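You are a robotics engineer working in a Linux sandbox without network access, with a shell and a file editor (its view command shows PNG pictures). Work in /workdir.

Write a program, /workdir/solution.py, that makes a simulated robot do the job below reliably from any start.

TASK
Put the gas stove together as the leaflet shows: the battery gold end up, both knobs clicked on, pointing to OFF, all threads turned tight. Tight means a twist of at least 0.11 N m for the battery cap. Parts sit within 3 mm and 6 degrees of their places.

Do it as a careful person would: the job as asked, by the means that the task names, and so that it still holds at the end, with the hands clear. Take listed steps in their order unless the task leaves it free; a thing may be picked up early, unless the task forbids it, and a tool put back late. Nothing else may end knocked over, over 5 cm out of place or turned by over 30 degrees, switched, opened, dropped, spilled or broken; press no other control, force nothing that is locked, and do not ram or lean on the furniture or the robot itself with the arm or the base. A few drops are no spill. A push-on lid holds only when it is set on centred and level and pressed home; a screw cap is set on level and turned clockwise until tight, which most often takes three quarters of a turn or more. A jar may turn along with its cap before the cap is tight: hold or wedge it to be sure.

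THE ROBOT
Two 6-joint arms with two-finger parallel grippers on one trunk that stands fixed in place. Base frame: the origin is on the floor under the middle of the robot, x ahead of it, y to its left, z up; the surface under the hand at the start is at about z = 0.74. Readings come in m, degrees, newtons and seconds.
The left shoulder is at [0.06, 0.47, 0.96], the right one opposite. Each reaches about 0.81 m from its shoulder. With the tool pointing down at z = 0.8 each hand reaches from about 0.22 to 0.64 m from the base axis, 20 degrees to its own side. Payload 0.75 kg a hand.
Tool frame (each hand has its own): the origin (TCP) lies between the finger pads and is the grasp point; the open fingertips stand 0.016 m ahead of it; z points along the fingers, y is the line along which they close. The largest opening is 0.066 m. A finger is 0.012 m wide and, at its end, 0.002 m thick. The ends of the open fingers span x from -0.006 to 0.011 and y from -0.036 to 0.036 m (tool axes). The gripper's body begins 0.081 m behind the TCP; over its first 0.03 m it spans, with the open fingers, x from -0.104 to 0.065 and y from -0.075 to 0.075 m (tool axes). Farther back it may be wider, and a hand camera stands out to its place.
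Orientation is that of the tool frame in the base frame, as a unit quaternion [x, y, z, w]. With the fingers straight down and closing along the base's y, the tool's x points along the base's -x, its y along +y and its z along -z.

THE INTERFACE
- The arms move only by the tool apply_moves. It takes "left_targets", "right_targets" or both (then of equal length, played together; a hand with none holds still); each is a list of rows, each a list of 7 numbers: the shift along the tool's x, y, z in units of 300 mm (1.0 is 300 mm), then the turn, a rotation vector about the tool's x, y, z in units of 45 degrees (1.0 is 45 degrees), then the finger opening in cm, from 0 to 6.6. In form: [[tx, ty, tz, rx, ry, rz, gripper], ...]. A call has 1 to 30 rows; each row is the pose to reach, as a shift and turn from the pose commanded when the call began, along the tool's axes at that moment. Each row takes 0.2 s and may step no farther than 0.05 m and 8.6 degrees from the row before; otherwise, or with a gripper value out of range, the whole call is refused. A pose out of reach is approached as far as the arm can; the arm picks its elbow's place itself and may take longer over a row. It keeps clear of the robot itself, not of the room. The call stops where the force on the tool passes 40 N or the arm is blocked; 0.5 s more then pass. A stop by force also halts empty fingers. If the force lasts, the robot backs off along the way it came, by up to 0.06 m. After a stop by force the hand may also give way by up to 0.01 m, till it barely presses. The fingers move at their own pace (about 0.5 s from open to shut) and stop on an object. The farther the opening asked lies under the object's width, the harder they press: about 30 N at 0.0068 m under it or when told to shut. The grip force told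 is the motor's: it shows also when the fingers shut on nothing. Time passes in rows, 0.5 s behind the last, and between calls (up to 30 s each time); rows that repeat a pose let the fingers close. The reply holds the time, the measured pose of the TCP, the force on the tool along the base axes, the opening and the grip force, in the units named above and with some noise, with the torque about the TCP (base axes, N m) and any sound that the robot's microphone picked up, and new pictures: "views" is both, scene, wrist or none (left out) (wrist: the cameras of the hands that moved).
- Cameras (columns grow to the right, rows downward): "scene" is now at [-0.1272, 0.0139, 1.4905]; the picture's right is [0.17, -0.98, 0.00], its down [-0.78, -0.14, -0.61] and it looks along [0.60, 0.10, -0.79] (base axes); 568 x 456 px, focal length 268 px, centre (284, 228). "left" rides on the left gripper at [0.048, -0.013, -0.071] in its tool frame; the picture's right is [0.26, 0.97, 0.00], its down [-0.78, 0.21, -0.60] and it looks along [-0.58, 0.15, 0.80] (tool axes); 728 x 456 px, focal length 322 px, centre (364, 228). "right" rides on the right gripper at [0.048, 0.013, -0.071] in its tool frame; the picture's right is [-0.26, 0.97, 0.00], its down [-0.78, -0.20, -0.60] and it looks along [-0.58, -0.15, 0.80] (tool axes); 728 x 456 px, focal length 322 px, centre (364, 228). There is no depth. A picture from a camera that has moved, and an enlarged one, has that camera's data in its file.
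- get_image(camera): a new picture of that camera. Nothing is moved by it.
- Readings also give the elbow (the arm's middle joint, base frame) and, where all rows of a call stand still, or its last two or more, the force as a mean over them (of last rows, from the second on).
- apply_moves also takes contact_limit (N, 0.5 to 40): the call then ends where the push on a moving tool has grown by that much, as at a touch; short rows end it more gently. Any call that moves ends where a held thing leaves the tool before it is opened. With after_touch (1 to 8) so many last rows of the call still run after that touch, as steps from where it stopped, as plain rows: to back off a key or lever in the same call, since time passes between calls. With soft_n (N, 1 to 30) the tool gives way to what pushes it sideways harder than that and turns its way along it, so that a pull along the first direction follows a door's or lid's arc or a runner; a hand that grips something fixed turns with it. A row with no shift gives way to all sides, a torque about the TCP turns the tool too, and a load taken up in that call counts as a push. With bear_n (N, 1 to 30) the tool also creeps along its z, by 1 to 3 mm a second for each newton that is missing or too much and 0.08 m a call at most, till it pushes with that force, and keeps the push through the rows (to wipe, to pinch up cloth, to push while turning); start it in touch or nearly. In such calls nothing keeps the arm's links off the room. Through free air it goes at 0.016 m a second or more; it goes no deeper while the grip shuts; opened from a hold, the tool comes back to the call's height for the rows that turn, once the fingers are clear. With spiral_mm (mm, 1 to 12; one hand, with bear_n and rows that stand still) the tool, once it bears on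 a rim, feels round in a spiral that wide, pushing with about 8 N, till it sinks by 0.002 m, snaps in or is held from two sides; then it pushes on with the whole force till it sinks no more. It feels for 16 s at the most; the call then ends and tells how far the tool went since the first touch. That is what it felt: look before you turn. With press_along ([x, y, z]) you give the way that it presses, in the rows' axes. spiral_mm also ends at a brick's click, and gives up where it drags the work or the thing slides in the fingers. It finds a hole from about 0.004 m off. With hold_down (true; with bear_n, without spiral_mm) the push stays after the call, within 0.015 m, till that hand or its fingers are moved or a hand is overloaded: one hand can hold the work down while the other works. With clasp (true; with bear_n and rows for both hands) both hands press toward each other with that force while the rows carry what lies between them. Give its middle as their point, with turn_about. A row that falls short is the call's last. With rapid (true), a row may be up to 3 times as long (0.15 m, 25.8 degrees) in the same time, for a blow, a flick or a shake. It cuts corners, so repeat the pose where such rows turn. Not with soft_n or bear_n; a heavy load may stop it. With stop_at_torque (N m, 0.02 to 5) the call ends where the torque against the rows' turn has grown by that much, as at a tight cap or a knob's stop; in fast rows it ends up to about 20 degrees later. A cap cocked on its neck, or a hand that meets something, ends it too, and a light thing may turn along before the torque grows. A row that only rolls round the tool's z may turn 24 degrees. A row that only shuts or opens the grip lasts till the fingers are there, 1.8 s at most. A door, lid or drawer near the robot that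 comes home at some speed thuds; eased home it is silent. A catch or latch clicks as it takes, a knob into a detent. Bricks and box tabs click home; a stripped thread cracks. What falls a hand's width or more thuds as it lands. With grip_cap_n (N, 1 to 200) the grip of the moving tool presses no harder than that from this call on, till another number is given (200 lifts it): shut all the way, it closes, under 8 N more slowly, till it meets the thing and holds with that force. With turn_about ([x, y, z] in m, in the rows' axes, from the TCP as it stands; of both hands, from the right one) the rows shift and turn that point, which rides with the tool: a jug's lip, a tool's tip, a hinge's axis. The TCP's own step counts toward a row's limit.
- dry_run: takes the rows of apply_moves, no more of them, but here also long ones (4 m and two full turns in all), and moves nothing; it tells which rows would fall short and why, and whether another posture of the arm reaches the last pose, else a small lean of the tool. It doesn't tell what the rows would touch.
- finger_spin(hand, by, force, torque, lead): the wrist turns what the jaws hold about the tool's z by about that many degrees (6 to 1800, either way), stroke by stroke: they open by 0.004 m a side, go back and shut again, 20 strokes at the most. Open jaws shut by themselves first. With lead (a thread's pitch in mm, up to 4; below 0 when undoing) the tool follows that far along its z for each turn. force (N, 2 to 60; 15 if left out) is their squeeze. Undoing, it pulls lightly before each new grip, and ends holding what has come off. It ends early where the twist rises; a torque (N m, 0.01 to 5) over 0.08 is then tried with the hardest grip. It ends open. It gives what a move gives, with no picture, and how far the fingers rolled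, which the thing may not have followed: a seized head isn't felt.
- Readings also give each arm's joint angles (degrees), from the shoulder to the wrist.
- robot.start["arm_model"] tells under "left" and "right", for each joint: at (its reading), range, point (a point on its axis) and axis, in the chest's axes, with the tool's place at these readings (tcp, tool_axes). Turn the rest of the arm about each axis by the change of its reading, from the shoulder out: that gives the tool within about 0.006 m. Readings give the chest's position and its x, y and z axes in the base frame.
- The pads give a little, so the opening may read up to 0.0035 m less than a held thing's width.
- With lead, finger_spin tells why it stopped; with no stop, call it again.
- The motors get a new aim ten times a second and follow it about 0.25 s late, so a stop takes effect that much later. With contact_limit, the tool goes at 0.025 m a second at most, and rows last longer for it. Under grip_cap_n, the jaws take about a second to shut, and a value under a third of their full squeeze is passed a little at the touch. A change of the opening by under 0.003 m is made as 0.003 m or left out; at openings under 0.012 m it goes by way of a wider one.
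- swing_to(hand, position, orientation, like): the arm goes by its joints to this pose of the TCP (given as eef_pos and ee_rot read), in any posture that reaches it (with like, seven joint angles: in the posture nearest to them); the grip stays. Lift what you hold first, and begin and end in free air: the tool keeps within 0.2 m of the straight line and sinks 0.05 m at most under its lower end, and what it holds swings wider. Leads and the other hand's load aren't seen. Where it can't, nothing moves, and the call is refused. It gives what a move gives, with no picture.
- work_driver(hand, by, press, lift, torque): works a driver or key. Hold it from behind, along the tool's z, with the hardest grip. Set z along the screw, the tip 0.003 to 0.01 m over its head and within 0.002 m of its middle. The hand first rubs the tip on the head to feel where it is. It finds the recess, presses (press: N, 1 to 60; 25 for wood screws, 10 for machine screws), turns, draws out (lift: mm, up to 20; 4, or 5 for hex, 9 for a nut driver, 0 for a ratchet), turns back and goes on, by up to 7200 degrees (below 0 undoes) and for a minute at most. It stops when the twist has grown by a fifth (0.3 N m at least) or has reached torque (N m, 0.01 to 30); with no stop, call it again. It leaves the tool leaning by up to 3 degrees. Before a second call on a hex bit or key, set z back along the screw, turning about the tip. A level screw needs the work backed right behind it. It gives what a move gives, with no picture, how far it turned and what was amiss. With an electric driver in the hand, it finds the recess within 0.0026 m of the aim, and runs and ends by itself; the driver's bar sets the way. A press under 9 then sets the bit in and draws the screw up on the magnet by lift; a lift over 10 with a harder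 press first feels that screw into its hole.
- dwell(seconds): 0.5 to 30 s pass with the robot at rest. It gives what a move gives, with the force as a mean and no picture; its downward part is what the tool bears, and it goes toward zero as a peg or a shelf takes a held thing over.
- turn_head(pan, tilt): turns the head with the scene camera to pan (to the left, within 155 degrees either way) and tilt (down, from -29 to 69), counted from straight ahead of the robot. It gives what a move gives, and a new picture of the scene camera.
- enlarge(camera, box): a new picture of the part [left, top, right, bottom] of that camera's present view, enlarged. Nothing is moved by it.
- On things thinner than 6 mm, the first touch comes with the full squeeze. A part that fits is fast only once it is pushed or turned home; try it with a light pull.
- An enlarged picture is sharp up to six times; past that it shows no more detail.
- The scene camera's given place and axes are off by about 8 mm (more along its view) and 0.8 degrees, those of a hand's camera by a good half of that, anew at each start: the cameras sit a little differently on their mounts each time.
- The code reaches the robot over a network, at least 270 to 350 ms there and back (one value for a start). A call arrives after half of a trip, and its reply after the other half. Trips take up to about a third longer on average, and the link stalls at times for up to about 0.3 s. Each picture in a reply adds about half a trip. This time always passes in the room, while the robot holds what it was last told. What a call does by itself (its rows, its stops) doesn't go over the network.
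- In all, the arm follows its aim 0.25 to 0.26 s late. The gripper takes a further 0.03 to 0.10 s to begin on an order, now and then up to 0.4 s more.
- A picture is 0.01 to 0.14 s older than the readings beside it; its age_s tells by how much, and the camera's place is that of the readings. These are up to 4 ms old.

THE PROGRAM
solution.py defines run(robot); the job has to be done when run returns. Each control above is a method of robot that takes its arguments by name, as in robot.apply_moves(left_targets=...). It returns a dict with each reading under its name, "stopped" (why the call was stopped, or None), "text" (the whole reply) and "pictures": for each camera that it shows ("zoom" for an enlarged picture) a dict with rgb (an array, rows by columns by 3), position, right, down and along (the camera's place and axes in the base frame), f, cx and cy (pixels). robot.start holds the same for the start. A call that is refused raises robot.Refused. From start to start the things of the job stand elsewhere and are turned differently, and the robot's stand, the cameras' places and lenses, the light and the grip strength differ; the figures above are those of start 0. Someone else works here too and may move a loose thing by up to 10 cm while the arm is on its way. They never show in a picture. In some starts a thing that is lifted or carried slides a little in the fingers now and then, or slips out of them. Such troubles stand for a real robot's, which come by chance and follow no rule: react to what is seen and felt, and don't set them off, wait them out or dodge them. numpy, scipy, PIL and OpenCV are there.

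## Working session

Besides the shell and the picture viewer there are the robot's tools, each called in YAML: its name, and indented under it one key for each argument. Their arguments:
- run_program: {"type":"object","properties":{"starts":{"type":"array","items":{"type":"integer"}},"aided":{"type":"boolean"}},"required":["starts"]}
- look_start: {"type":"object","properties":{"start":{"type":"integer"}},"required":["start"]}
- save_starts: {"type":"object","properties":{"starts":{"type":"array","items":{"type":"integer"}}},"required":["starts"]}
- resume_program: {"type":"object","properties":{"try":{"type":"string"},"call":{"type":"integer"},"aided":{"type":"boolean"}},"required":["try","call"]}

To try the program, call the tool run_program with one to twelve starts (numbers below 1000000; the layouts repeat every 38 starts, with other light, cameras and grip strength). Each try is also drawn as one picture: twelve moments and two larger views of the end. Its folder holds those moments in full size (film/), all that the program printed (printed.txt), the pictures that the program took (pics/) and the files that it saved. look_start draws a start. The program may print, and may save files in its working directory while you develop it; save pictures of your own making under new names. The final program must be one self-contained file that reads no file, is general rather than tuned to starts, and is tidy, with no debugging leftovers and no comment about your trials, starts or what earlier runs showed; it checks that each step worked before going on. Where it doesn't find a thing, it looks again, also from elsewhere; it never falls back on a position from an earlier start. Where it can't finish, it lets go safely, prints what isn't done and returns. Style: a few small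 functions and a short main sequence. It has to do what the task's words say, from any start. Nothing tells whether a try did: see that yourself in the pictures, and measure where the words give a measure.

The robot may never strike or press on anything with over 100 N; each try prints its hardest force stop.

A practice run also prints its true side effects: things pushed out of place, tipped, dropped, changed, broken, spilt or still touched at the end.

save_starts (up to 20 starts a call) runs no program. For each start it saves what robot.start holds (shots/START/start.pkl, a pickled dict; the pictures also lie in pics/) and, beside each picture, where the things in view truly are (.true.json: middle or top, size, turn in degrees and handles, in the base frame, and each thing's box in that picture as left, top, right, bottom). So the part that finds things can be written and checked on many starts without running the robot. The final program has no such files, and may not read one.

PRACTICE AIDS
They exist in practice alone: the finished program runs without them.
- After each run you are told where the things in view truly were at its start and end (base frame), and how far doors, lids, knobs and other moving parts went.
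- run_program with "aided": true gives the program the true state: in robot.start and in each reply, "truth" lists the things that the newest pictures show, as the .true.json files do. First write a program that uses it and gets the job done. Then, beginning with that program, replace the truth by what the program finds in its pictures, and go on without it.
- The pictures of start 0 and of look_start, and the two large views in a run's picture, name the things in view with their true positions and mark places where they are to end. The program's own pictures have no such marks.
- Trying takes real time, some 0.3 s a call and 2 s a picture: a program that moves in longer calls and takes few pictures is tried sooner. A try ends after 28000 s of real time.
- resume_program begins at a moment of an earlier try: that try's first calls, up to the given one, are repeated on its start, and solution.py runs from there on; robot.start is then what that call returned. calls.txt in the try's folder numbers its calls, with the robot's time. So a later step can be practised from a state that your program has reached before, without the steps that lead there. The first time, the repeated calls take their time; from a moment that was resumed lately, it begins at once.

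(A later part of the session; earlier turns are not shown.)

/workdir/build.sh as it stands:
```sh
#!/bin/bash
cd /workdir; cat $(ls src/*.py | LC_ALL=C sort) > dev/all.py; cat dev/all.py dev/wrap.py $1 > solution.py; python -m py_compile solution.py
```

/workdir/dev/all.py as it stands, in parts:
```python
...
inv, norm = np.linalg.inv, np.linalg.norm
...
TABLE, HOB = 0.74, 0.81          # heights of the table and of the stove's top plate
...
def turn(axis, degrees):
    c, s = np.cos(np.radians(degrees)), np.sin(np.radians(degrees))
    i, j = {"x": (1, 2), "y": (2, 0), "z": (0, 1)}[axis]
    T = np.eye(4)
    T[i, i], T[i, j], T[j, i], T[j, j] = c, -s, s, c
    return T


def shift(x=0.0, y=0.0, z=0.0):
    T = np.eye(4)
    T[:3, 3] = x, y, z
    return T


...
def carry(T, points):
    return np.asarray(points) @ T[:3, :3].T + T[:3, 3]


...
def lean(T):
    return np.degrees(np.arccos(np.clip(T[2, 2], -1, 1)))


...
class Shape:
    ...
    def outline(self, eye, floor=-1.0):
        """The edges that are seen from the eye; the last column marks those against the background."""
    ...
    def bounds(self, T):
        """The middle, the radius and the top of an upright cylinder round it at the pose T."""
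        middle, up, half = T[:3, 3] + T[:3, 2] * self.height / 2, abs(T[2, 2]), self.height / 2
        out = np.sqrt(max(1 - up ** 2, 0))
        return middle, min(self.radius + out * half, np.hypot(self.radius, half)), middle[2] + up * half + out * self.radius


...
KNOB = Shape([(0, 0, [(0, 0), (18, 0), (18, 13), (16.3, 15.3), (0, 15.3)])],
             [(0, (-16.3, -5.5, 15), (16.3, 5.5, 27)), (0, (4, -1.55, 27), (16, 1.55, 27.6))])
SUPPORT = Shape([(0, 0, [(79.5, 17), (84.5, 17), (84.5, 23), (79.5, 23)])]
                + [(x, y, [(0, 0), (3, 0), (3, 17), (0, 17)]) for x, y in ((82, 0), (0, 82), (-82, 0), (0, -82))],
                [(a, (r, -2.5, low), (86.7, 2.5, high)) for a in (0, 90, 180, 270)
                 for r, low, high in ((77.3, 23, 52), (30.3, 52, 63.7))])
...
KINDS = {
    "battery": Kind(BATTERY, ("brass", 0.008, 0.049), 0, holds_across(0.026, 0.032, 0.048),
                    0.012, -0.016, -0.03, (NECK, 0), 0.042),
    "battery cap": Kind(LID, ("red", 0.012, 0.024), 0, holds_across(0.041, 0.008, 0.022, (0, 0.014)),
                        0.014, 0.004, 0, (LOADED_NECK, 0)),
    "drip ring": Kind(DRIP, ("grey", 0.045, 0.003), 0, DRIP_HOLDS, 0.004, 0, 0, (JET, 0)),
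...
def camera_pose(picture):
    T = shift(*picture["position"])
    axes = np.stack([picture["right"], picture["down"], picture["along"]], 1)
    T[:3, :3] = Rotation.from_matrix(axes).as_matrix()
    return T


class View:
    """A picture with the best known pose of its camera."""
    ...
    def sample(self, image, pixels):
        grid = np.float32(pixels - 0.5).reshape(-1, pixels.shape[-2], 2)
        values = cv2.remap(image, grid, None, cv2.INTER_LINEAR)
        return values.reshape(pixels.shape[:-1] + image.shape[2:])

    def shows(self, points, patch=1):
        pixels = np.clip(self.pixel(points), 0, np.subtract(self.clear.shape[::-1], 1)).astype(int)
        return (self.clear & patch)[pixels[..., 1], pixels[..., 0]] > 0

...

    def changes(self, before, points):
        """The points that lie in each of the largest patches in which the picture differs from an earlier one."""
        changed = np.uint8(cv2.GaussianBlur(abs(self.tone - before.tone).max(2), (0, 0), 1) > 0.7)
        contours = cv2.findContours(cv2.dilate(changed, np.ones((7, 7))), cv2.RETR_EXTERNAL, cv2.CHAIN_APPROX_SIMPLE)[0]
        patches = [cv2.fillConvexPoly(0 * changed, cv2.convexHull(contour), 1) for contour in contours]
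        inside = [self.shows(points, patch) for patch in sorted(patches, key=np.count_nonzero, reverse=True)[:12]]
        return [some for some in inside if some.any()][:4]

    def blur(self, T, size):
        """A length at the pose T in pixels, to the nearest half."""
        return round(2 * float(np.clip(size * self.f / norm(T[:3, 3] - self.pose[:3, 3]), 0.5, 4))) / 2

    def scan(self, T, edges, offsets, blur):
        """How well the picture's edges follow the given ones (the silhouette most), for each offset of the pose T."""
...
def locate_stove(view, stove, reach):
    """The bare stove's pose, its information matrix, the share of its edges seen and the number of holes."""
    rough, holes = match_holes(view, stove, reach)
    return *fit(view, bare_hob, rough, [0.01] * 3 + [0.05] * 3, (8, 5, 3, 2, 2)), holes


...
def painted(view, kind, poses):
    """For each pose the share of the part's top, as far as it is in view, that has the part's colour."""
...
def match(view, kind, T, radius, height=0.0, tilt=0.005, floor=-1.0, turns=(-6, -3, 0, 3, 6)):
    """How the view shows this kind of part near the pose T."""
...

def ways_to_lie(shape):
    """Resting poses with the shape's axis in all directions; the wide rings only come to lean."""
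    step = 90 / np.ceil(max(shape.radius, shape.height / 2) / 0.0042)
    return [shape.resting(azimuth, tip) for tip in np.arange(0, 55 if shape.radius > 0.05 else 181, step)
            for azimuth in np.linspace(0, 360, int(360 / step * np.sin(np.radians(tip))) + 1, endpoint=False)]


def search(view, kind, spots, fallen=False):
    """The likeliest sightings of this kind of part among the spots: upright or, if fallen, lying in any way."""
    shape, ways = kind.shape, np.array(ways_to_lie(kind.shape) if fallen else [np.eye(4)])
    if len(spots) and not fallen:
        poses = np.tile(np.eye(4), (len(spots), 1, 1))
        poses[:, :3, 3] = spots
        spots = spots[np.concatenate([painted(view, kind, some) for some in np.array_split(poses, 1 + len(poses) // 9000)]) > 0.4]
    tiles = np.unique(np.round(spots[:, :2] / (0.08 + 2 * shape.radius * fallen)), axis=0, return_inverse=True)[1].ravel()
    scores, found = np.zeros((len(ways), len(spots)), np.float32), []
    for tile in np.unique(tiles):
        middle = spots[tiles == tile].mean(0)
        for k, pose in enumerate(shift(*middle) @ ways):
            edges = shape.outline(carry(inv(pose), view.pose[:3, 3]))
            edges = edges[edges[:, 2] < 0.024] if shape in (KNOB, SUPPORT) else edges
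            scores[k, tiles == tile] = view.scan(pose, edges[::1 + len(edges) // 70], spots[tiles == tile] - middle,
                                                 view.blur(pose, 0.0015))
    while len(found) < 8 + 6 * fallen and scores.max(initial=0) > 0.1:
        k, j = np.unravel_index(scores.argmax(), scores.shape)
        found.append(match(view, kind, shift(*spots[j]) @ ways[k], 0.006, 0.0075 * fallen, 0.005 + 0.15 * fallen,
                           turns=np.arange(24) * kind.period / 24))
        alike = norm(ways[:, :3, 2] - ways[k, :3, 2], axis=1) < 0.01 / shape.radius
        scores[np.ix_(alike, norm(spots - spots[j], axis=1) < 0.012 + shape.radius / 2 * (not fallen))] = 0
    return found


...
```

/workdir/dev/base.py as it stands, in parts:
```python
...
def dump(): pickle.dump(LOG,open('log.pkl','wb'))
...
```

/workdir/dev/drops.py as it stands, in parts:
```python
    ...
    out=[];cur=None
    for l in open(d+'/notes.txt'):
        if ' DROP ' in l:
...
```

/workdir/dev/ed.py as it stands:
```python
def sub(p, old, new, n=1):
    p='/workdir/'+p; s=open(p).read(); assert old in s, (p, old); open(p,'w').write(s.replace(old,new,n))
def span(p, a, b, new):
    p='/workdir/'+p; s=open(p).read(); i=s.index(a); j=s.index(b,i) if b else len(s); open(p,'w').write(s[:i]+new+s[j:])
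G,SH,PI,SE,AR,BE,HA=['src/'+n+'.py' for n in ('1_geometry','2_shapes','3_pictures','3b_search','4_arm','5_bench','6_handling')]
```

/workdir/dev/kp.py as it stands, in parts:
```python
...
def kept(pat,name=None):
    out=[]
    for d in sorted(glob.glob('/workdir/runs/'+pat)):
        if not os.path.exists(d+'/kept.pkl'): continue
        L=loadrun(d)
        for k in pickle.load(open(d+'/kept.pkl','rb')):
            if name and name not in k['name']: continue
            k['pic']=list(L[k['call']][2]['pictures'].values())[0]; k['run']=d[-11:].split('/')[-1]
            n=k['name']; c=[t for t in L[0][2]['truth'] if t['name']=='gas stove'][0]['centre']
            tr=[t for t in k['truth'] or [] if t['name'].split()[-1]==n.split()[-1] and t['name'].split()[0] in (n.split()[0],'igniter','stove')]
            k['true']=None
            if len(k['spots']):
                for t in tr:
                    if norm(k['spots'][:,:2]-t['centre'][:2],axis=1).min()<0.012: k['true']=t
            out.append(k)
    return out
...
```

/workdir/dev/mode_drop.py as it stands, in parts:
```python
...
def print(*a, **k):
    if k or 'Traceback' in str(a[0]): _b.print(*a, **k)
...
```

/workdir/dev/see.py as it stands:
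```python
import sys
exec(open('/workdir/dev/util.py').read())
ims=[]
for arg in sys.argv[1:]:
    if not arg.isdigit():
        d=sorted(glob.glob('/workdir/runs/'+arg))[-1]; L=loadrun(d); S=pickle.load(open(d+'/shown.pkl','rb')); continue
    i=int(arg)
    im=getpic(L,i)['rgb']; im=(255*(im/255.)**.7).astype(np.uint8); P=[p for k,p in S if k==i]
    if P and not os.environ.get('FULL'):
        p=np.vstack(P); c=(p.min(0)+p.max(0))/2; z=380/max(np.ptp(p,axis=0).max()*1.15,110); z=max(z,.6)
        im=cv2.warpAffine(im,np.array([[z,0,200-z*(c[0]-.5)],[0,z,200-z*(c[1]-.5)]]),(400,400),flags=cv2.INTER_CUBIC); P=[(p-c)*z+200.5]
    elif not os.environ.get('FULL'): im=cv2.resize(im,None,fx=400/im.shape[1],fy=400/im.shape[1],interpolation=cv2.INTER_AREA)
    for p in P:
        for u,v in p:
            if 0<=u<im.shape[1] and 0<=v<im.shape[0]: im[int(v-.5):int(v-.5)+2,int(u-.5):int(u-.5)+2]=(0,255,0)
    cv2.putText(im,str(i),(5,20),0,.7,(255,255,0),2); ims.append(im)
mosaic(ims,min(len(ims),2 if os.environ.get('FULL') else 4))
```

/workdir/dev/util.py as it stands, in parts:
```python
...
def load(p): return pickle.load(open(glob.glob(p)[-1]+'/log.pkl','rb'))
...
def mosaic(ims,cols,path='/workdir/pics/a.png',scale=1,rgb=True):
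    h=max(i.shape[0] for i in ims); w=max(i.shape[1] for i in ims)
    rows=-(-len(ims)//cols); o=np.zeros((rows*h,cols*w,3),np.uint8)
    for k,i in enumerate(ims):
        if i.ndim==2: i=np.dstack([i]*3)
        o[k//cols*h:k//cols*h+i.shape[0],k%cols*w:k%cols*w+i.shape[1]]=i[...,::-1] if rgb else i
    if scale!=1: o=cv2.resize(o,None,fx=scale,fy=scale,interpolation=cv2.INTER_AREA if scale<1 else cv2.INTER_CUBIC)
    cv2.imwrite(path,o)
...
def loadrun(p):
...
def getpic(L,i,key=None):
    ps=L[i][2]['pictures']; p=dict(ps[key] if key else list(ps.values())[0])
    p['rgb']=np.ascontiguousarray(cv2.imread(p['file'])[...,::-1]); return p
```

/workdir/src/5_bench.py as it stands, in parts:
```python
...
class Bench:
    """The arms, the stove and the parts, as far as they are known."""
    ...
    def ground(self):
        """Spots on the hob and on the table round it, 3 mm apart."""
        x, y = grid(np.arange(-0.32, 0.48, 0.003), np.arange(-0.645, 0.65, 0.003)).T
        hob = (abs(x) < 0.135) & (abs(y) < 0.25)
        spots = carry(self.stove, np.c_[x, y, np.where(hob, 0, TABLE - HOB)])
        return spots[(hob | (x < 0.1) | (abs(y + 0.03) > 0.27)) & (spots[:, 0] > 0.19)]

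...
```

View /workdir/pics/a.png

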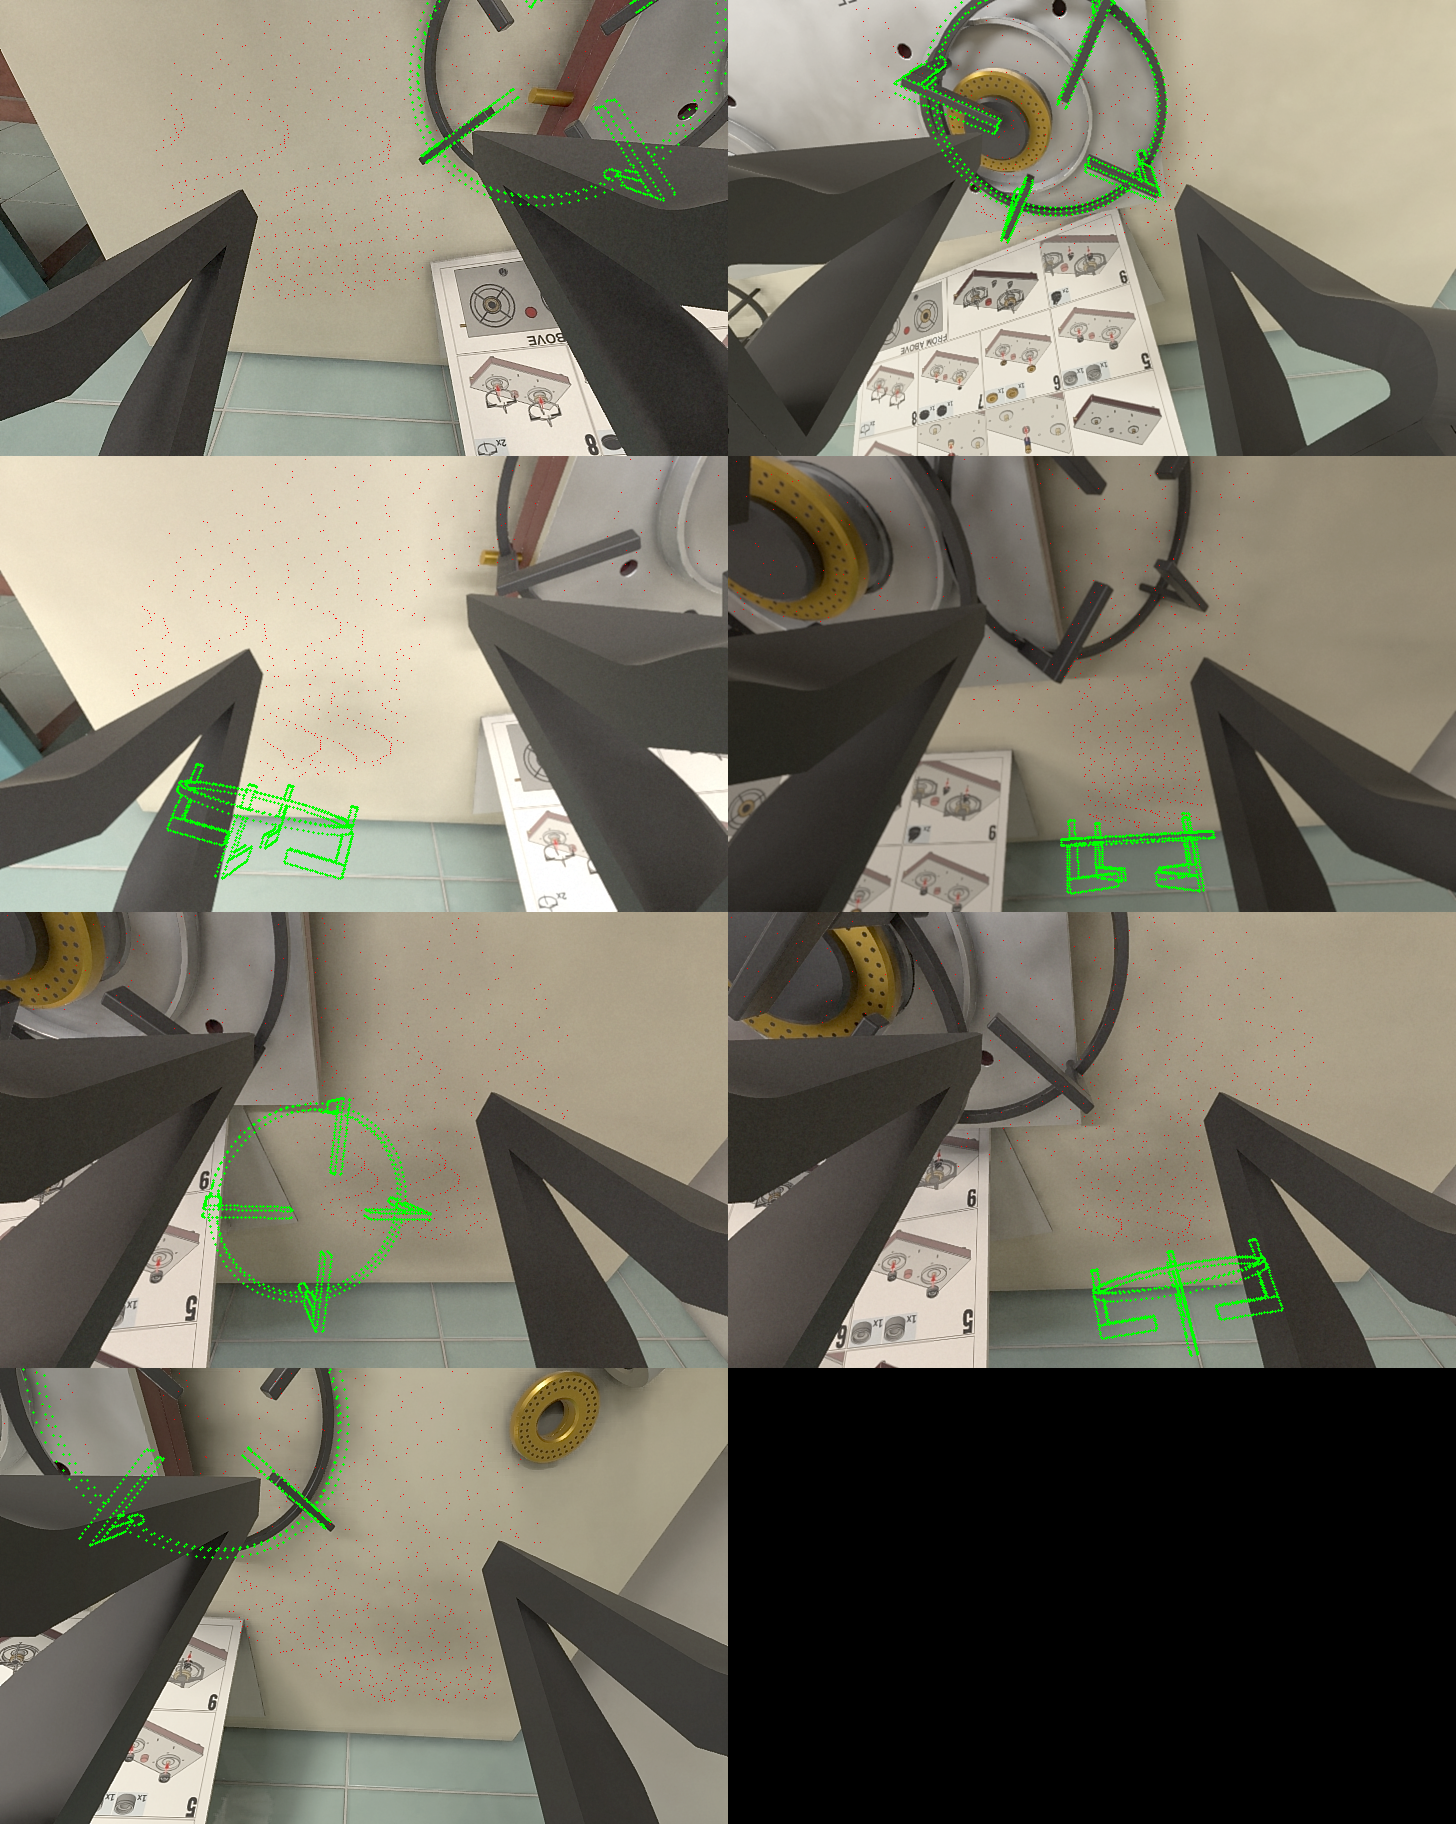

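```bash
cd /workdir && export OMP_NUM_THREADS=1 && cat > dev/hz.py <<'E'
# head-zoom cases of traces: (run, call, name, view, before, after, stove, truth)
exec(open('/workdir/dev/kp.py').read())
import re
out=[]
for d in sorted(glob.glob('/workdir/runs/017*')):
    L=loadrun(d); notes=open(d+'/notes.txt').read().split('\n')
    c=[t for t in L[0][2]['truth'] if t['name']=='gas stove'][0]['centre']; stove=shift(c[0],c[1]+.011,HOB)
    calls=[int(l[1:l.index(']')]) for l in notes if re.match(r'\[\d+\] stove ',l)]
    p=getpic(L,calls[0]); v=View(p,camera_pose(p)); seen=locate_stove(v,stove,.05)[0]; eye=stove@inv(seen)@v.pose
    last=None; name=None; trouble=False; before=None
    for l in notes:
        if 'TROUBLE' in l: trouble=True; name=[n for n in KINDS if n in l]; name=max(name,key=len)
        m=re.match(r'\[(\d+)\] stove ',l)
        if m:
            i=int(m[1])
            if not trouble: before=i+1
            else:
                tr=[t for t in L[i+1][2]['truth'] if t['name'].split()[-1]==name.split()[-1] and t['name'].split()[0] in (name.split()[0],'igniter','stove')]
                old=[t['centre'] for t in L[before][2]['truth']]
                tr=[t for t in tr if min(norm(np.subtract(t['centre'],o)) for o in old)>.003]
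                if tr and (last is None or norm(np.subtract(tr[0]['centre'],last))>.003):
                    out.append(dict(run=d.split('_')[-1],call=i,name=name,zoom=L[i][2]['pictures']['zoom'],before=L[before][2]['pictures']['scene'],after=L[i+1][2]['pictures']['scene'],eye=eye,stove=stove,true=tr[0])); last=tr[0]['centre']
            trouble=False
pickle.dump(out,open('/workdir/dev/hz.pkl','wb')); print(len(out))
E
python dev/hz.py; cat > /tmp/a.py <<'E'
exec(open('/workdir/dev/kp.py').read())
def pv(p,eye): p=dict(p); p['rgb']=np.ascontiguousarray(cv2.imread(p['file'])[...,::-1]); return View(p,eye)
C=[c for c in pickle.load(open('/workdir/dev/hz.pkl','rb')) if 'support' in c['name'] or 'drip' in c['name'] and c['true']['tilt']>3]
print([(c['run'],c['call'],c['true']['tilt']) for c in C])
mosaic([pv(c['zoom'],c['eye']).rgb for c in C][:12],3)
E
python /tmp/a.py
```

```text
68
[('start0', 681, 0), ('start0', 724, 36), ('start11', 671, 1), ('start11', 714, 19), ('start13', 735, 37), ('start13', 900, 8), ('start4', 298, 11), ('start4', 728, 1), ('start4', 835, 9), ('start6', 284, 13), ('start6', 614, 37), ('start8', 653, 22)]
```

View /workdir/pics/a.png

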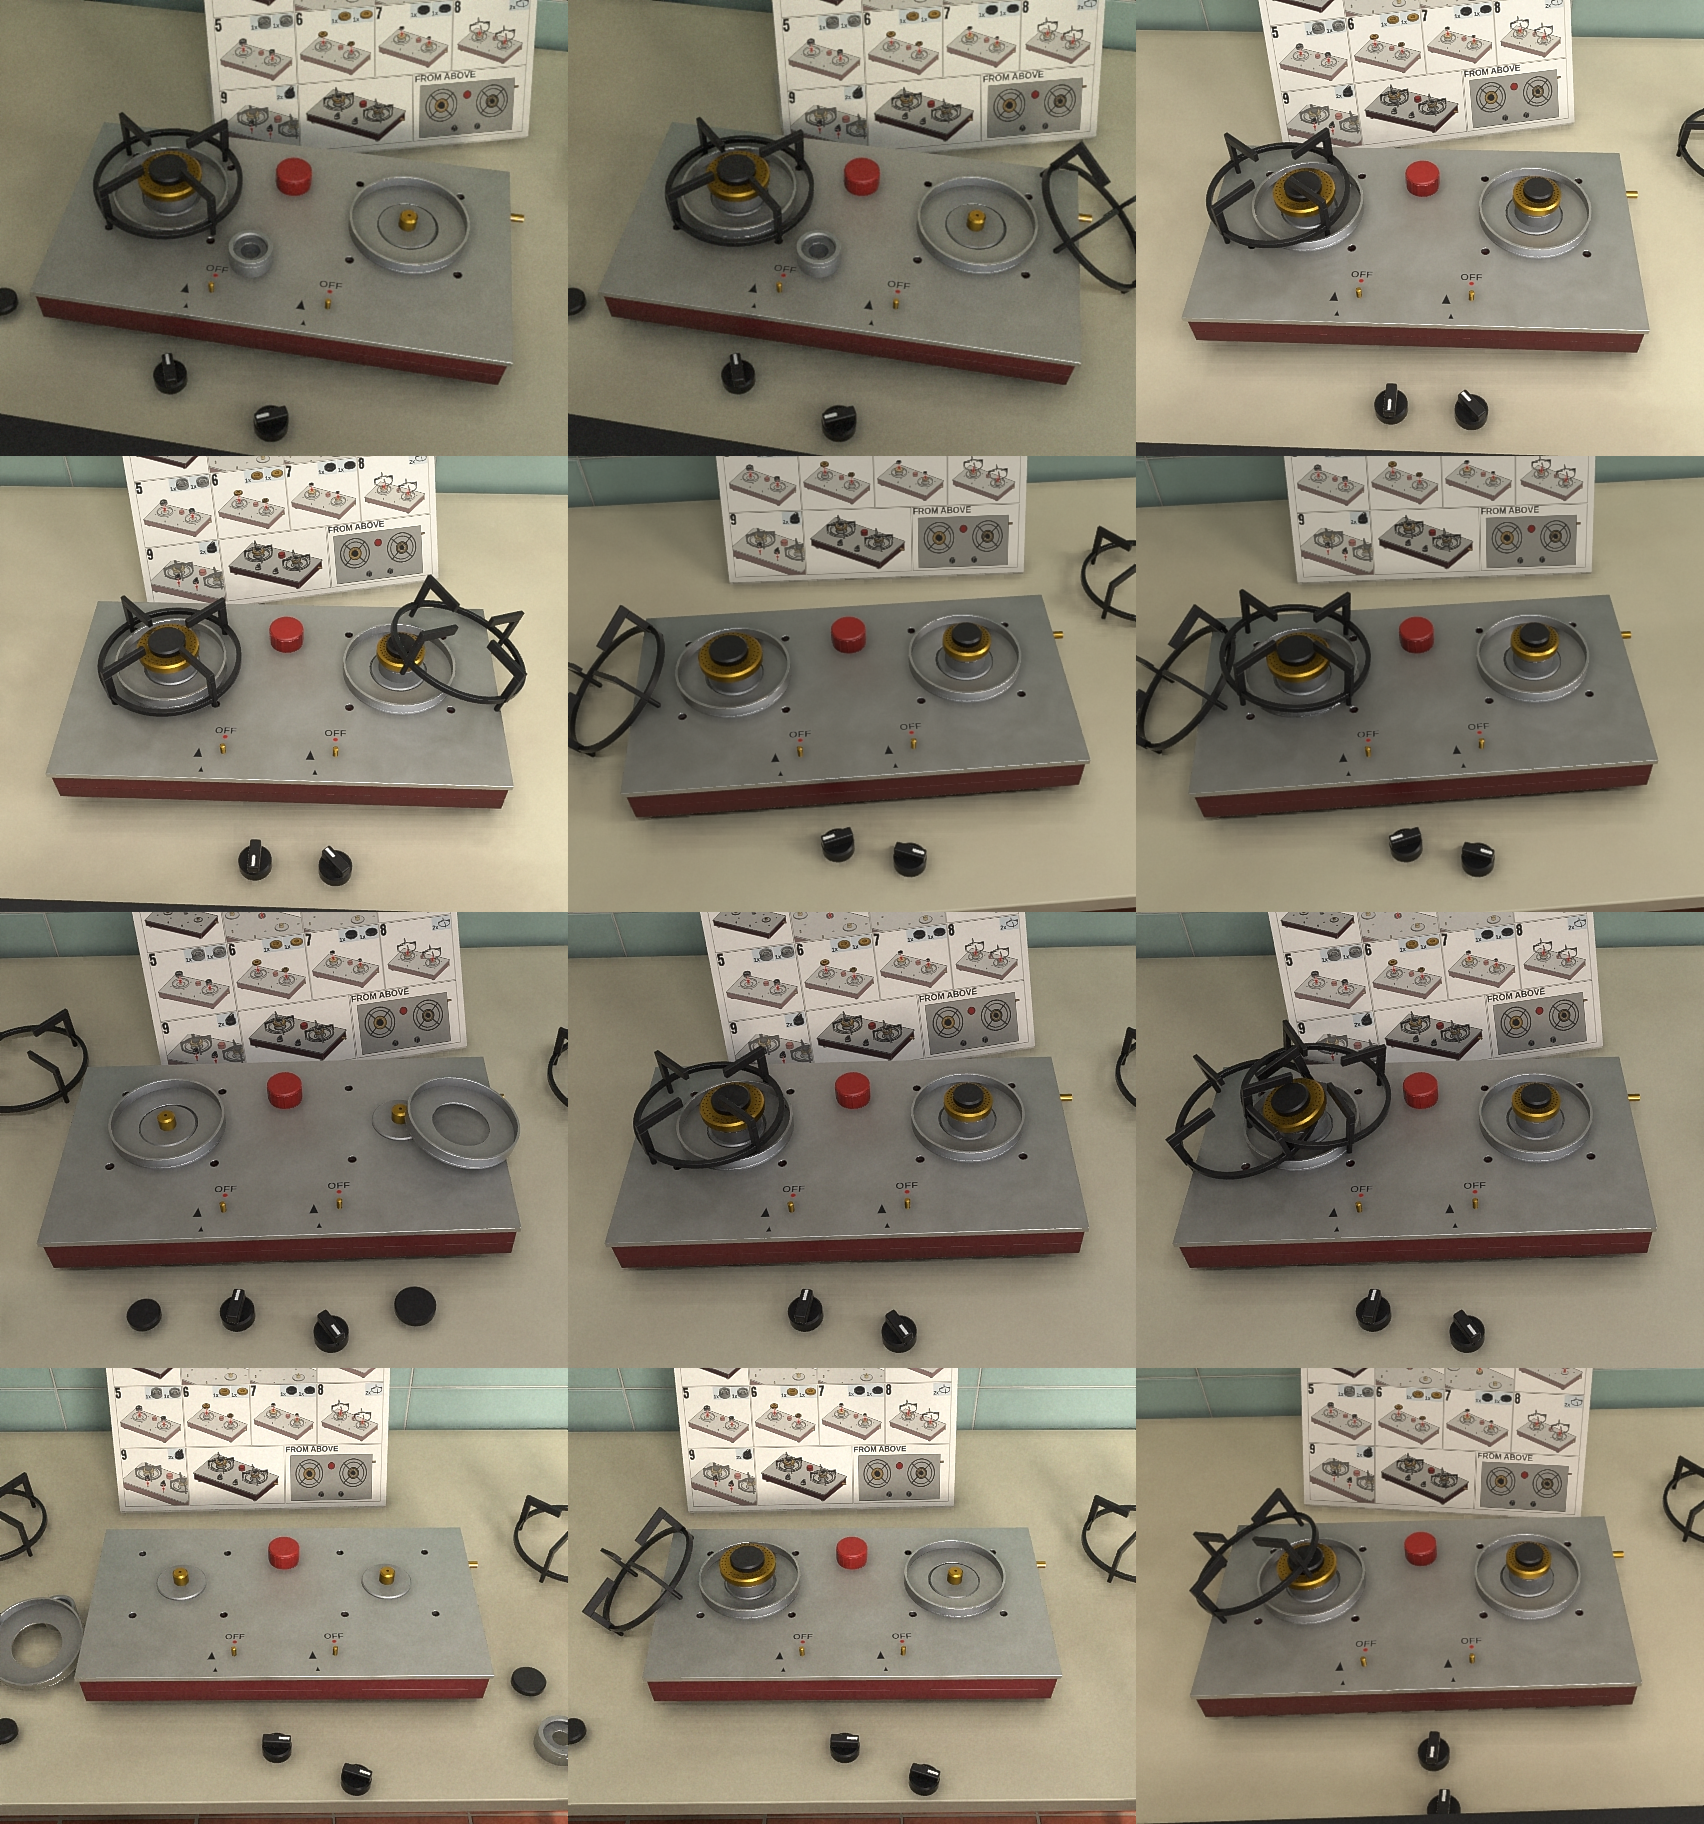

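```bash
cd /workdir && export OMP_NUM_THREADS=1 && FULL=1 python dev/see.py 017_start4 759 017_start13 770 016_start92 733 799
```

```text
(no output)
```

View /workdir/pics/a.png

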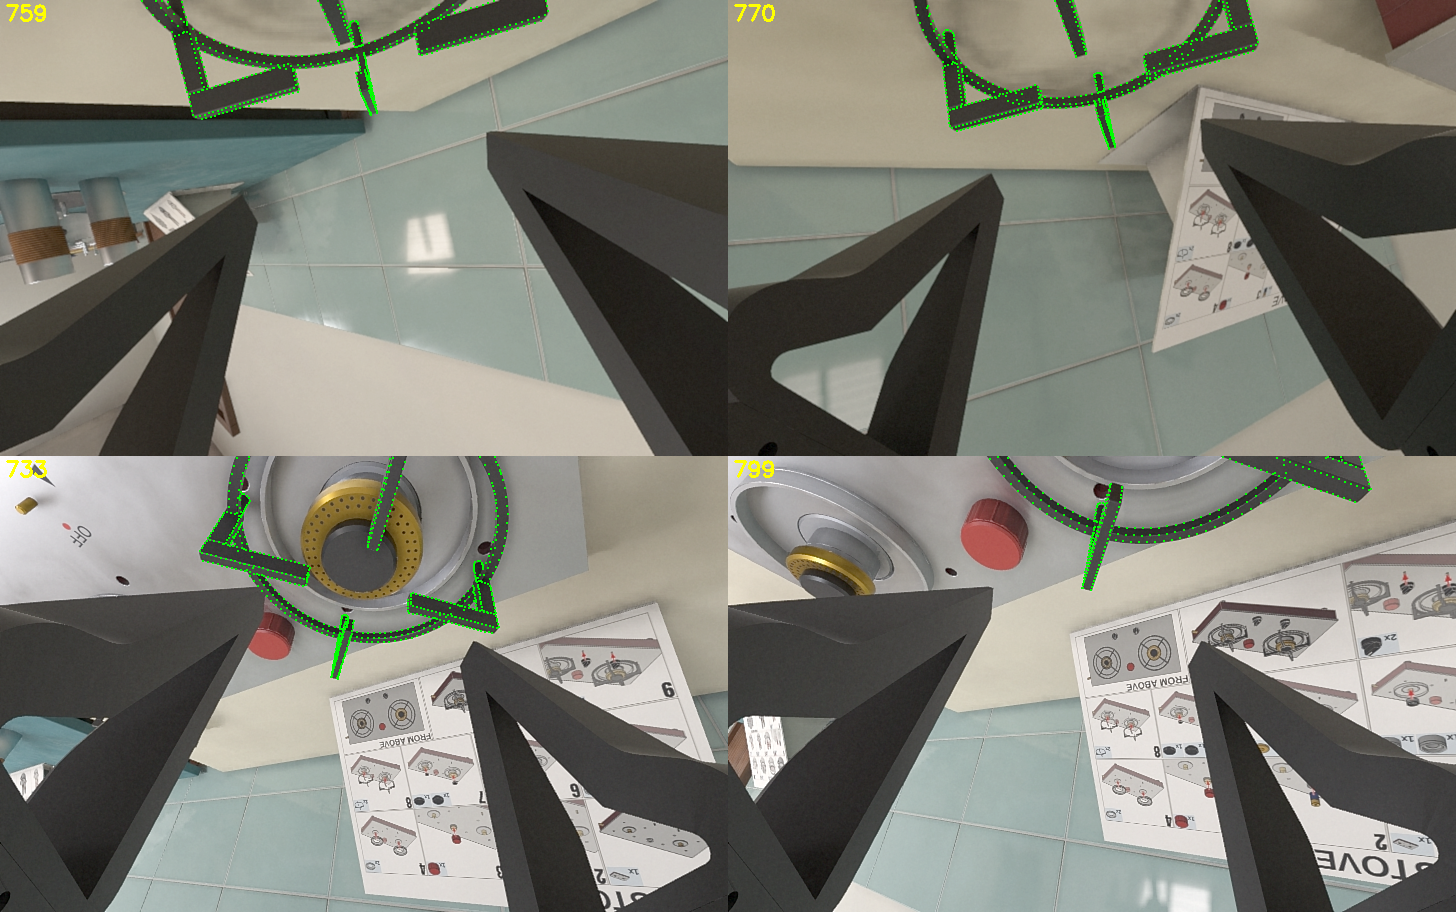

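```bash
cd /workdir && export OMP_NUM_THREADS=1 && cp -r src src_bak5 && python - <<'E'
exec(open('/workdir/dev/ed.py').read())
sub(PI,"cv2.remap(image, grid, None, cv2.INTER_LINEAR)","cv2.remap(image, grid, None, cv2.INTER_LINEAR, borderMode=cv2.BORDER_REPLICATE)")
span(SE,"def ways_to_lie(",None,'''def ways_to_lie(shape, step):
    """Poses about the shape's middle with its axis in all directions, its rim step apart; the wide rings only lean."""
    angle, middle = 90 / np.ceil(1.4 * max(shape.radius, shape.height / 2) / step), shift(z=shape.height / 2)
    return [middle @ turn("z", azimuth) @ turn("y", tip) @ inv(middle) for tip in np.arange(0, 46 if shape.radius > 0.05 else 181, angle)
            for azimuth in np.linspace(0, 360, int(360 / angle * np.sin(np.radians(tip))) + 1, endpoint=False)]


def search(view, kind, spots, fallen=False):
    """The likeliest sightings of this kind of part among the spots, the best first: upright or, if fallen, lying in any way."""
    shape, blur = kind.shape, 0.0015 + 0.0015 * (fallen and kind.shape.radius > 0.05)
    ways = np.array(ways_to_lie(shape, 4 * blur) if fallen else [np.eye(4)])
    if len(spots) and not fallen:
        poses = np.tile(np.eye(4), (len(spots), 1, 1))
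        poses[:, :3, 3] = spots
        spots = spots[np.concatenate([painted(view, kind, some) for some in np.array_split(poses, 1 + len(poses) // 9000)]) > 0.4]
    tiles = np.unique(np.round(spots[:, :2] / (0.08 + 2 * shape.radius * fallen)), axis=0, return_inverse=True)[1].ravel()
    scores, found = np.zeros((len(ways), len(spots)), np.float32), []
    for tile in np.unique(tiles):
        middle = spots[tiles == tile].mean(0)
        for k, pose in enumerate(shift(*middle) @ ways):
            edges = shape.outline(carry(inv(pose), view.pose[:3, 3]))
            edges = edges[edges[:, 2] < 0.024] if shape in (KNOB, SUPPORT) else edges
            scores[k, tiles == tile] = view.scan(pose, edges[::1 + len(edges) // 70], spots[tiles == tile] - middle, view.blur(pose, blur))
    while len(found) < 8 + 6 * fallen and scores.max(initial=0) > 0.1:
        k, j = np.unravel_index(scores.argmax(), scores.shape)
        found.append(match(view, kind, shift(*spots[j]) @ ways[k], 0.006, 0.0075 * fallen, 0.005 + 0.15 * fallen,
                           turns=np.arange(24) * kind.period / 24))
        alike = norm(ways[:, :3, 2] - ways[k, :3, 2], axis=1) < 6.5 * blur / shape.radius
        scores[np.ix_(alike, norm(spots - spots[j], axis=1) < 0.012 + shape.radius / 2 * (not fallen))] = 0
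    found.sort(key=lambda seen: -seen.evidence)
    return found


''')
E
./build.sh; cat > /tmp/a.py <<'E'
exec(open('/workdir/dev/kp.py').read())
import time
def pv(p,eye): p=dict(p); p['rgb']=np.ascontiguousarray(cv2.imread(p['file'])[...,::-1]); return View(p,eye)
C=[c for c in pickle.load(open('/workdir/dev/hz.pkl','rb')) if 'support' in c['name'] or 'drip' in c['name'] and c['true']['tilt']>3]
ims=[]
for c in C[int(sys.argv[1])::2]:
    b=Bench.__new__(Bench); b.stove=c['stove']; kind=KINDS[c['name']]; g=b.ground()
    spots=np.vstack([g+[0,0,z] for z in (0,.012,.024,.036)]); spots=spots[spots[:,2]<HOB+.02]; mid=spots+[0,0,kind.shape.height/2]
    v=pv(c['zoom'],c['eye']); t=time.time(); F=[]; n=[]
    for near in pv(c['after'],c['eye']).changes(pv(c['before'],c['eye']),mid):
        near&=v.shows(mid); n.append(int(near.sum()))
        F+=search(v,kind,spots[near][::2],True)
    F.sort(key=lambda s:-s.evidence); t1=time.time()-t; r=[]
    for s in F[:3]:
        for _ in range(2): s=max(s,match(v,kind,s.pose,.0045,.009,.15),key=lambda s:s.evidence)
        r.append(s)
    s=max(r,key=lambda s:s.evidence)
    print(c['run'],c['call'],n,c['true']['tilt'],'|',[(round(lean(f.pose)),round(f.evidence)) for f in F[:3]],'|',kind.shape.bounds(s.pose)[0]*1e3-np.array(c['true']['centre'])*1e3,round(lean(s.pose)),round(s.share,2),round(s.evidence),round(t1),round(time.time()-t),flush=True)
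E
(python /tmp/a.py 0 & python /tmp/a.py 1; wait)
```

```text
start0 724 [8887] 36 | [(36, 122), (37, 105), (37, 43)] | [ 3.9  -1.31 -2.39] 36 0.84 130 22 25
start0 681 [29130] 0 | [(0, 135), (5, -20), (6, -89)] | [0.06 0.56 0.38] 0 0.8 140 28 31
start11 714 [18826] 19 | [(19, 145), (19, 143), (17, 29)] | [-0.28  0.57  0.4 ] 19 0.77 147 26 29
start11 671 [13382, 5109] 1 | [(7, -36), (7, -41), (6, -54)] | [ 0.58 -0.25 -0.46] 1 0.78 176 45 48
start13 900 [33240, 9987] 8 | [(8, 183), (40, 94), (40, -2)] | [ 2.59  1.31 -1.75] 8 0.82 183 53 56
start4 728 [26123] 1 | [(6, -67), (7, -72), (6, -74)] | [-0.07 -0.73 -0.08] 1 0.73 140 27 30
start13 735 [25976, 477, 183] 37 | [(41, 56), (40, 3), (39, 2)] | [ 3.26  1.52 -2.09] 37 0.82 138 60 63
start6 284 [11205] 13 | [(21, 28), (29, -6), (22, -8)] | [-10.26  -4.04  10.65] 12 0.75 65 3 3
start4 298 [2231, 7963] 11 | [(10, 120), (10, 119), (11, 108)] | [ 7.22 -1.75 -8.11] 10 0.86 122 4 4
start8 653 [34861] 22 | [(35, -242), (35, -248), (35, -249)] | [398.06 162.93 -65.47] 35 0.0 -200 34 38
start4 835 [30979, 4717] 9 | [(10, 121), (16, 40), (15, 28)] | [-25.48  81.22 -10.56] 10 0.71 176 50 52
start6 614 [27272] 37 | [(37, 239), (37, 238), (37, 232)] | [-0.72  0.8   1.13] 37 0.85 244 30 32
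```

```bash
cd /workdir && export OMP_NUM_THREADS=1 && sed -i "s/before=L\[before\]\[2\]\['pictures'\]\['scene'\]/before=L[before-1][2]['pictures']['zoom']/" dev/hz.py && python dev/hz.py && python - <<'E'
exec(open('/workdir/dev/ed.py').read())
span(PI,"    def changes(","    def blur(",'''    def changes(self, before, points):
        """Leaves out all that is as in an earlier picture; gives the points that lie in each of the largest patches left."""
        changed = cv2.dilate(np.uint8(cv2.GaussianBlur(abs(self.tone - before.tone).max(2), (0, 0), 2) > 0.6), np.ones((13, 13)))
        contours = cv2.findContours(changed, cv2.RETR_EXTERNAL, cv2.CHAIN_APPROX_SIMPLE)[0]
        inside = [self.shows(points, cv2.fillConvexPoly(0 * changed, cv2.convexHull(contour), 1))
                  for contour in sorted(contours, key=cv2.contourArea, reverse=True)[:12]]
        self.clear &= changed
        return [some for some in inside if some.any()][:5]

''')
sub(SE,"    found.sort(key=lambda seen: -seen.evidence)\n    return found\n",'''    return found


def likeliest(view, kind, found):
    """The best of the sightings, once the best few have been fitted again; an upright one is given the benefit."""
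    def worth(seen):
        return seen.evidence + 3 * (lean(seen.pose) < 3)

    found = sorted(found, key=worth)[-3:]
    for _ in range(2):
        found = [max(seen, match(view, kind, seen.pose, 0.0045, 0.009, 0.15), key=worth) for seen in found]
    return max(found, key=worth, default=None)
''')
sub(SE,"among the spots, the best first: upright","among the spots: upright")
E
./build.sh; cat > /tmp/a.py <<'E'
exec(open('/workdir/dev/kp.py').read())
import time
def pv(p,eye): p=dict(p); p['rgb']=np.ascontiguousarray(cv2.imread(p['file'])[...,::-1]); return View(p,eye)
C=pickle.load(open('/workdir/dev/hz.pkl','rb'))
for c in C[int(sys.argv[1])::2]:
    b=Bench.__new__(Bench); b.stove=c['stove']; kind=KINDS[c['name']]; g=b.ground(); tc=np.array(c['true']['centre'])
    spots=np.vstack([g+[0,0,z] for z in (0,.012,.024,.036)]); spots=spots[spots[:,2]<HOB+.04-kind.shape.radius/4]; mid=spots+[0,0,kind.shape.height/2]
    v=pv(c['zoom'],c['eye']); t=time.time(); R=[]
    if not v.shows(tc): continue
    for near in v.changes(pv(c['before'],c['eye']),mid):
        s=likeliest(v,kind,search(v,kind,spots[near][::1+(kind.shape.radius>.05)],True))
        R.append((int(near.sum()),)+((round(norm(kind.shape.bounds(s.pose)[0]-tc)*1e3),round(lean(s.pose)),round(float(s.share),2),round(s.evidence)) if s else ()))
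    print(c['run'][5:],c['call'],c['name'],c['true']['tilt'],*R,round(time.time()-t),flush=True)
E
(python /tmp/a.py 0 & python /tmp/a.py 1; wait) | sort -k3,5
```

```text
68
4 79 battery 0 (2210, 15, 2, 1.0, 56) (1297, 222, 59, 0.0, -30) 4
0 84 battery 0 (2391, 15, 3, 1.0, 50) (758,) (151, 118, 119, 0.0, 12) 5
8 75 battery 90 (2160, 269, 153, 0.0, -4) (2903, 24, 136, 0.93, 37) 5
0 132 battery cap 0 (1334, 0, 2, 0.96, 26) 1
11 110 battery cap 0 (2858, 262, 90, 0.0, -22) (2171, 15, 2, 1.0, 36) 3
4 126 battery cap 0 (2333,) (2199, 17, 1, 1.0, 37) 3
6 105 battery cap 0 (4047, 151, 53, 0.0, 29) (2408, 2, 1, 1.0, 34) 4
8 130 battery cap 0 (4724, 16, 3, 1.0, 36) 3
13 107 battery cap 155 (4899, 8, 25, 0.91, 34) 3
0 230 drip ring 0 (6927, 2, 2, 0.62, 23) 2
13 257 drip ring 0 (5376, 34, 2, 0.65, 23) 2
13 301 drip ring 0 (5874, 79, 45, 0.5, -15) 2
13 319 drip ring 0 (5813, 0, 0, 0.77, 35) 2
6 328 drip ring 0 (8953, 17, 1, 0.85, 61) 3
8 254 drip ring 0 (8624, 0, 0, 0.79, 58) 3
4 298 drip ring 11 (7235, 11, 10, 0.85, 120) (1961, 144, 12, 0.35, -16) 4
6 284 drip ring 13 (9958, 17, 15, 0.79, 77) (433, 119, 45, 0.58, 6) 4
4 355 drip ring 3 (5450, 5, 2, 0.91, 137) (2025,) 2
4 893 knob 0 (1648, 2, 2, 0.94, 49) 4
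6 759 knob 0 (2032, 144, 151, 0.0, -6) (655, 2, 2, 0.88, 37) 7
11 767 knob 0 (2200, 97, 144, 0.0, -28) (589, 4, 1, 0.92, 50) 7
13 959 knob 0 (2409, 92, 144, 0.0, -24) (839, 13, 5, 0.91, 50) 8
0 806 knob 0 (4190, 4, 151, 0.9, 21) 4
6 706 knob 0 (4371, 2, 12, 0.87, 36) 5
13 1013 knob 28 (2172,) (878, 22, 36, 0.5, 44) (116, 236, 131, 0.0, 21) 9
11 313 large base 0 (5535, 0, 1, 0.84, 66) 6
6 373 large base 0 (1894, 47, 142, 0.85, 27) 3
8 341 large base 0 (5431, 1, 1, 0.83, 65) 7
11 554 large burner cap 180 (4429, 14, 62, 1.0, 23) 3
13 602 large burner cap 0 (2451,) (1739, 17, 2, 1.0, 34) 4
4 633 large burner cap 0 (4746, 1, 11, 0.7, 17) (2385, 231, 120, 0.0, -32) (724, 87, 76, 0.0, 3) (238, 142, 138, 0.0, 11) (185, 68, 45, 0.24, 9) 9
6 555 large burner cap 0 (3730, 15, 8, 0.79, 19) 3
8 575 large burner cap 0 (2395,) (1524, 24, 3, 1.0, 36) 4
4 505 large flame ring 0 (5462, 12, 3, 0.95, 67) 10
6 508 large flame ring 0 (2470, 13, 2, 0.91, 71) 5
0 681 pan support 0 (28860, 3, 2, 0.66, 36) 31
11 671 pan support 1 (12765, 1, 1, 0.76, 172) (4290, 199, 9, 0.17, -53) 46
4 728 pan support 1 (24744, 1, 1, 0.74, 141) 31
11 714 pan support 19 (16965, 1, 19, 0.77, 147) 28
8 653 pan support 22 (33513, 4, 22, 0.78, 95) (116, 131, 43, 0.0, -10) 51
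0 724 pan support 36 (8393, 8, 36, 0.83, 142) 25
13 735 pan support 37 (25736, 2, 40, 0.57, 56) (396, 178, 32, 0.15, -30) (307, 197, 32, 0.0, -8) (76, 160, 36, 0.15, -67) 69
6 614 pan support 37 (25240, 1, 37, 0.85, 242) 28
13 900 pan support 8 (33230, 1, 8, 0.82, 180) (9098,) 43
4 835 pan support 9 (29683, 2, 9, 0.73, 160) (4334,) (115,) 36
0 371 small base 0 (2056, 4, 8, 0.62, 20) 2
11 382 small base 0 (1297, 1, 1, 0.77, 46) 2
13 415 small base 0 (4298, 66, 146, 0.48, -2) (1422,) 5
8 406 small base 0 (2638, 45, 136, 0.69, 17) 3
11 621 small burner cap 0 (1818, 228, 114, 0.06, -18) (1480, 12, 14, 0.86, 27) 3
13 656 small burner cap 180 (3885, 3, 4, 1.0, 27) 2
13 685 small burner cap 0 (1900, 103, 55, 0.0, -33) (917, 30, 3, 1.0, 29) 2
4 680 small burner cap 0 (1563, 15, 1, 1.0, 29) 1
13 534 small flame ring 15 (3079, 26, 16, 0.91, 57) (4114, 123, 110, 0.0, -11) (171, 120, 46, 0.0, 18) 11
8 528 small flame ring 27 (2426, 13, 28, 0.94, 51) (886, 104, 126, 0.0, 20) (324, 83, 91, 0.0, 4) 6
```

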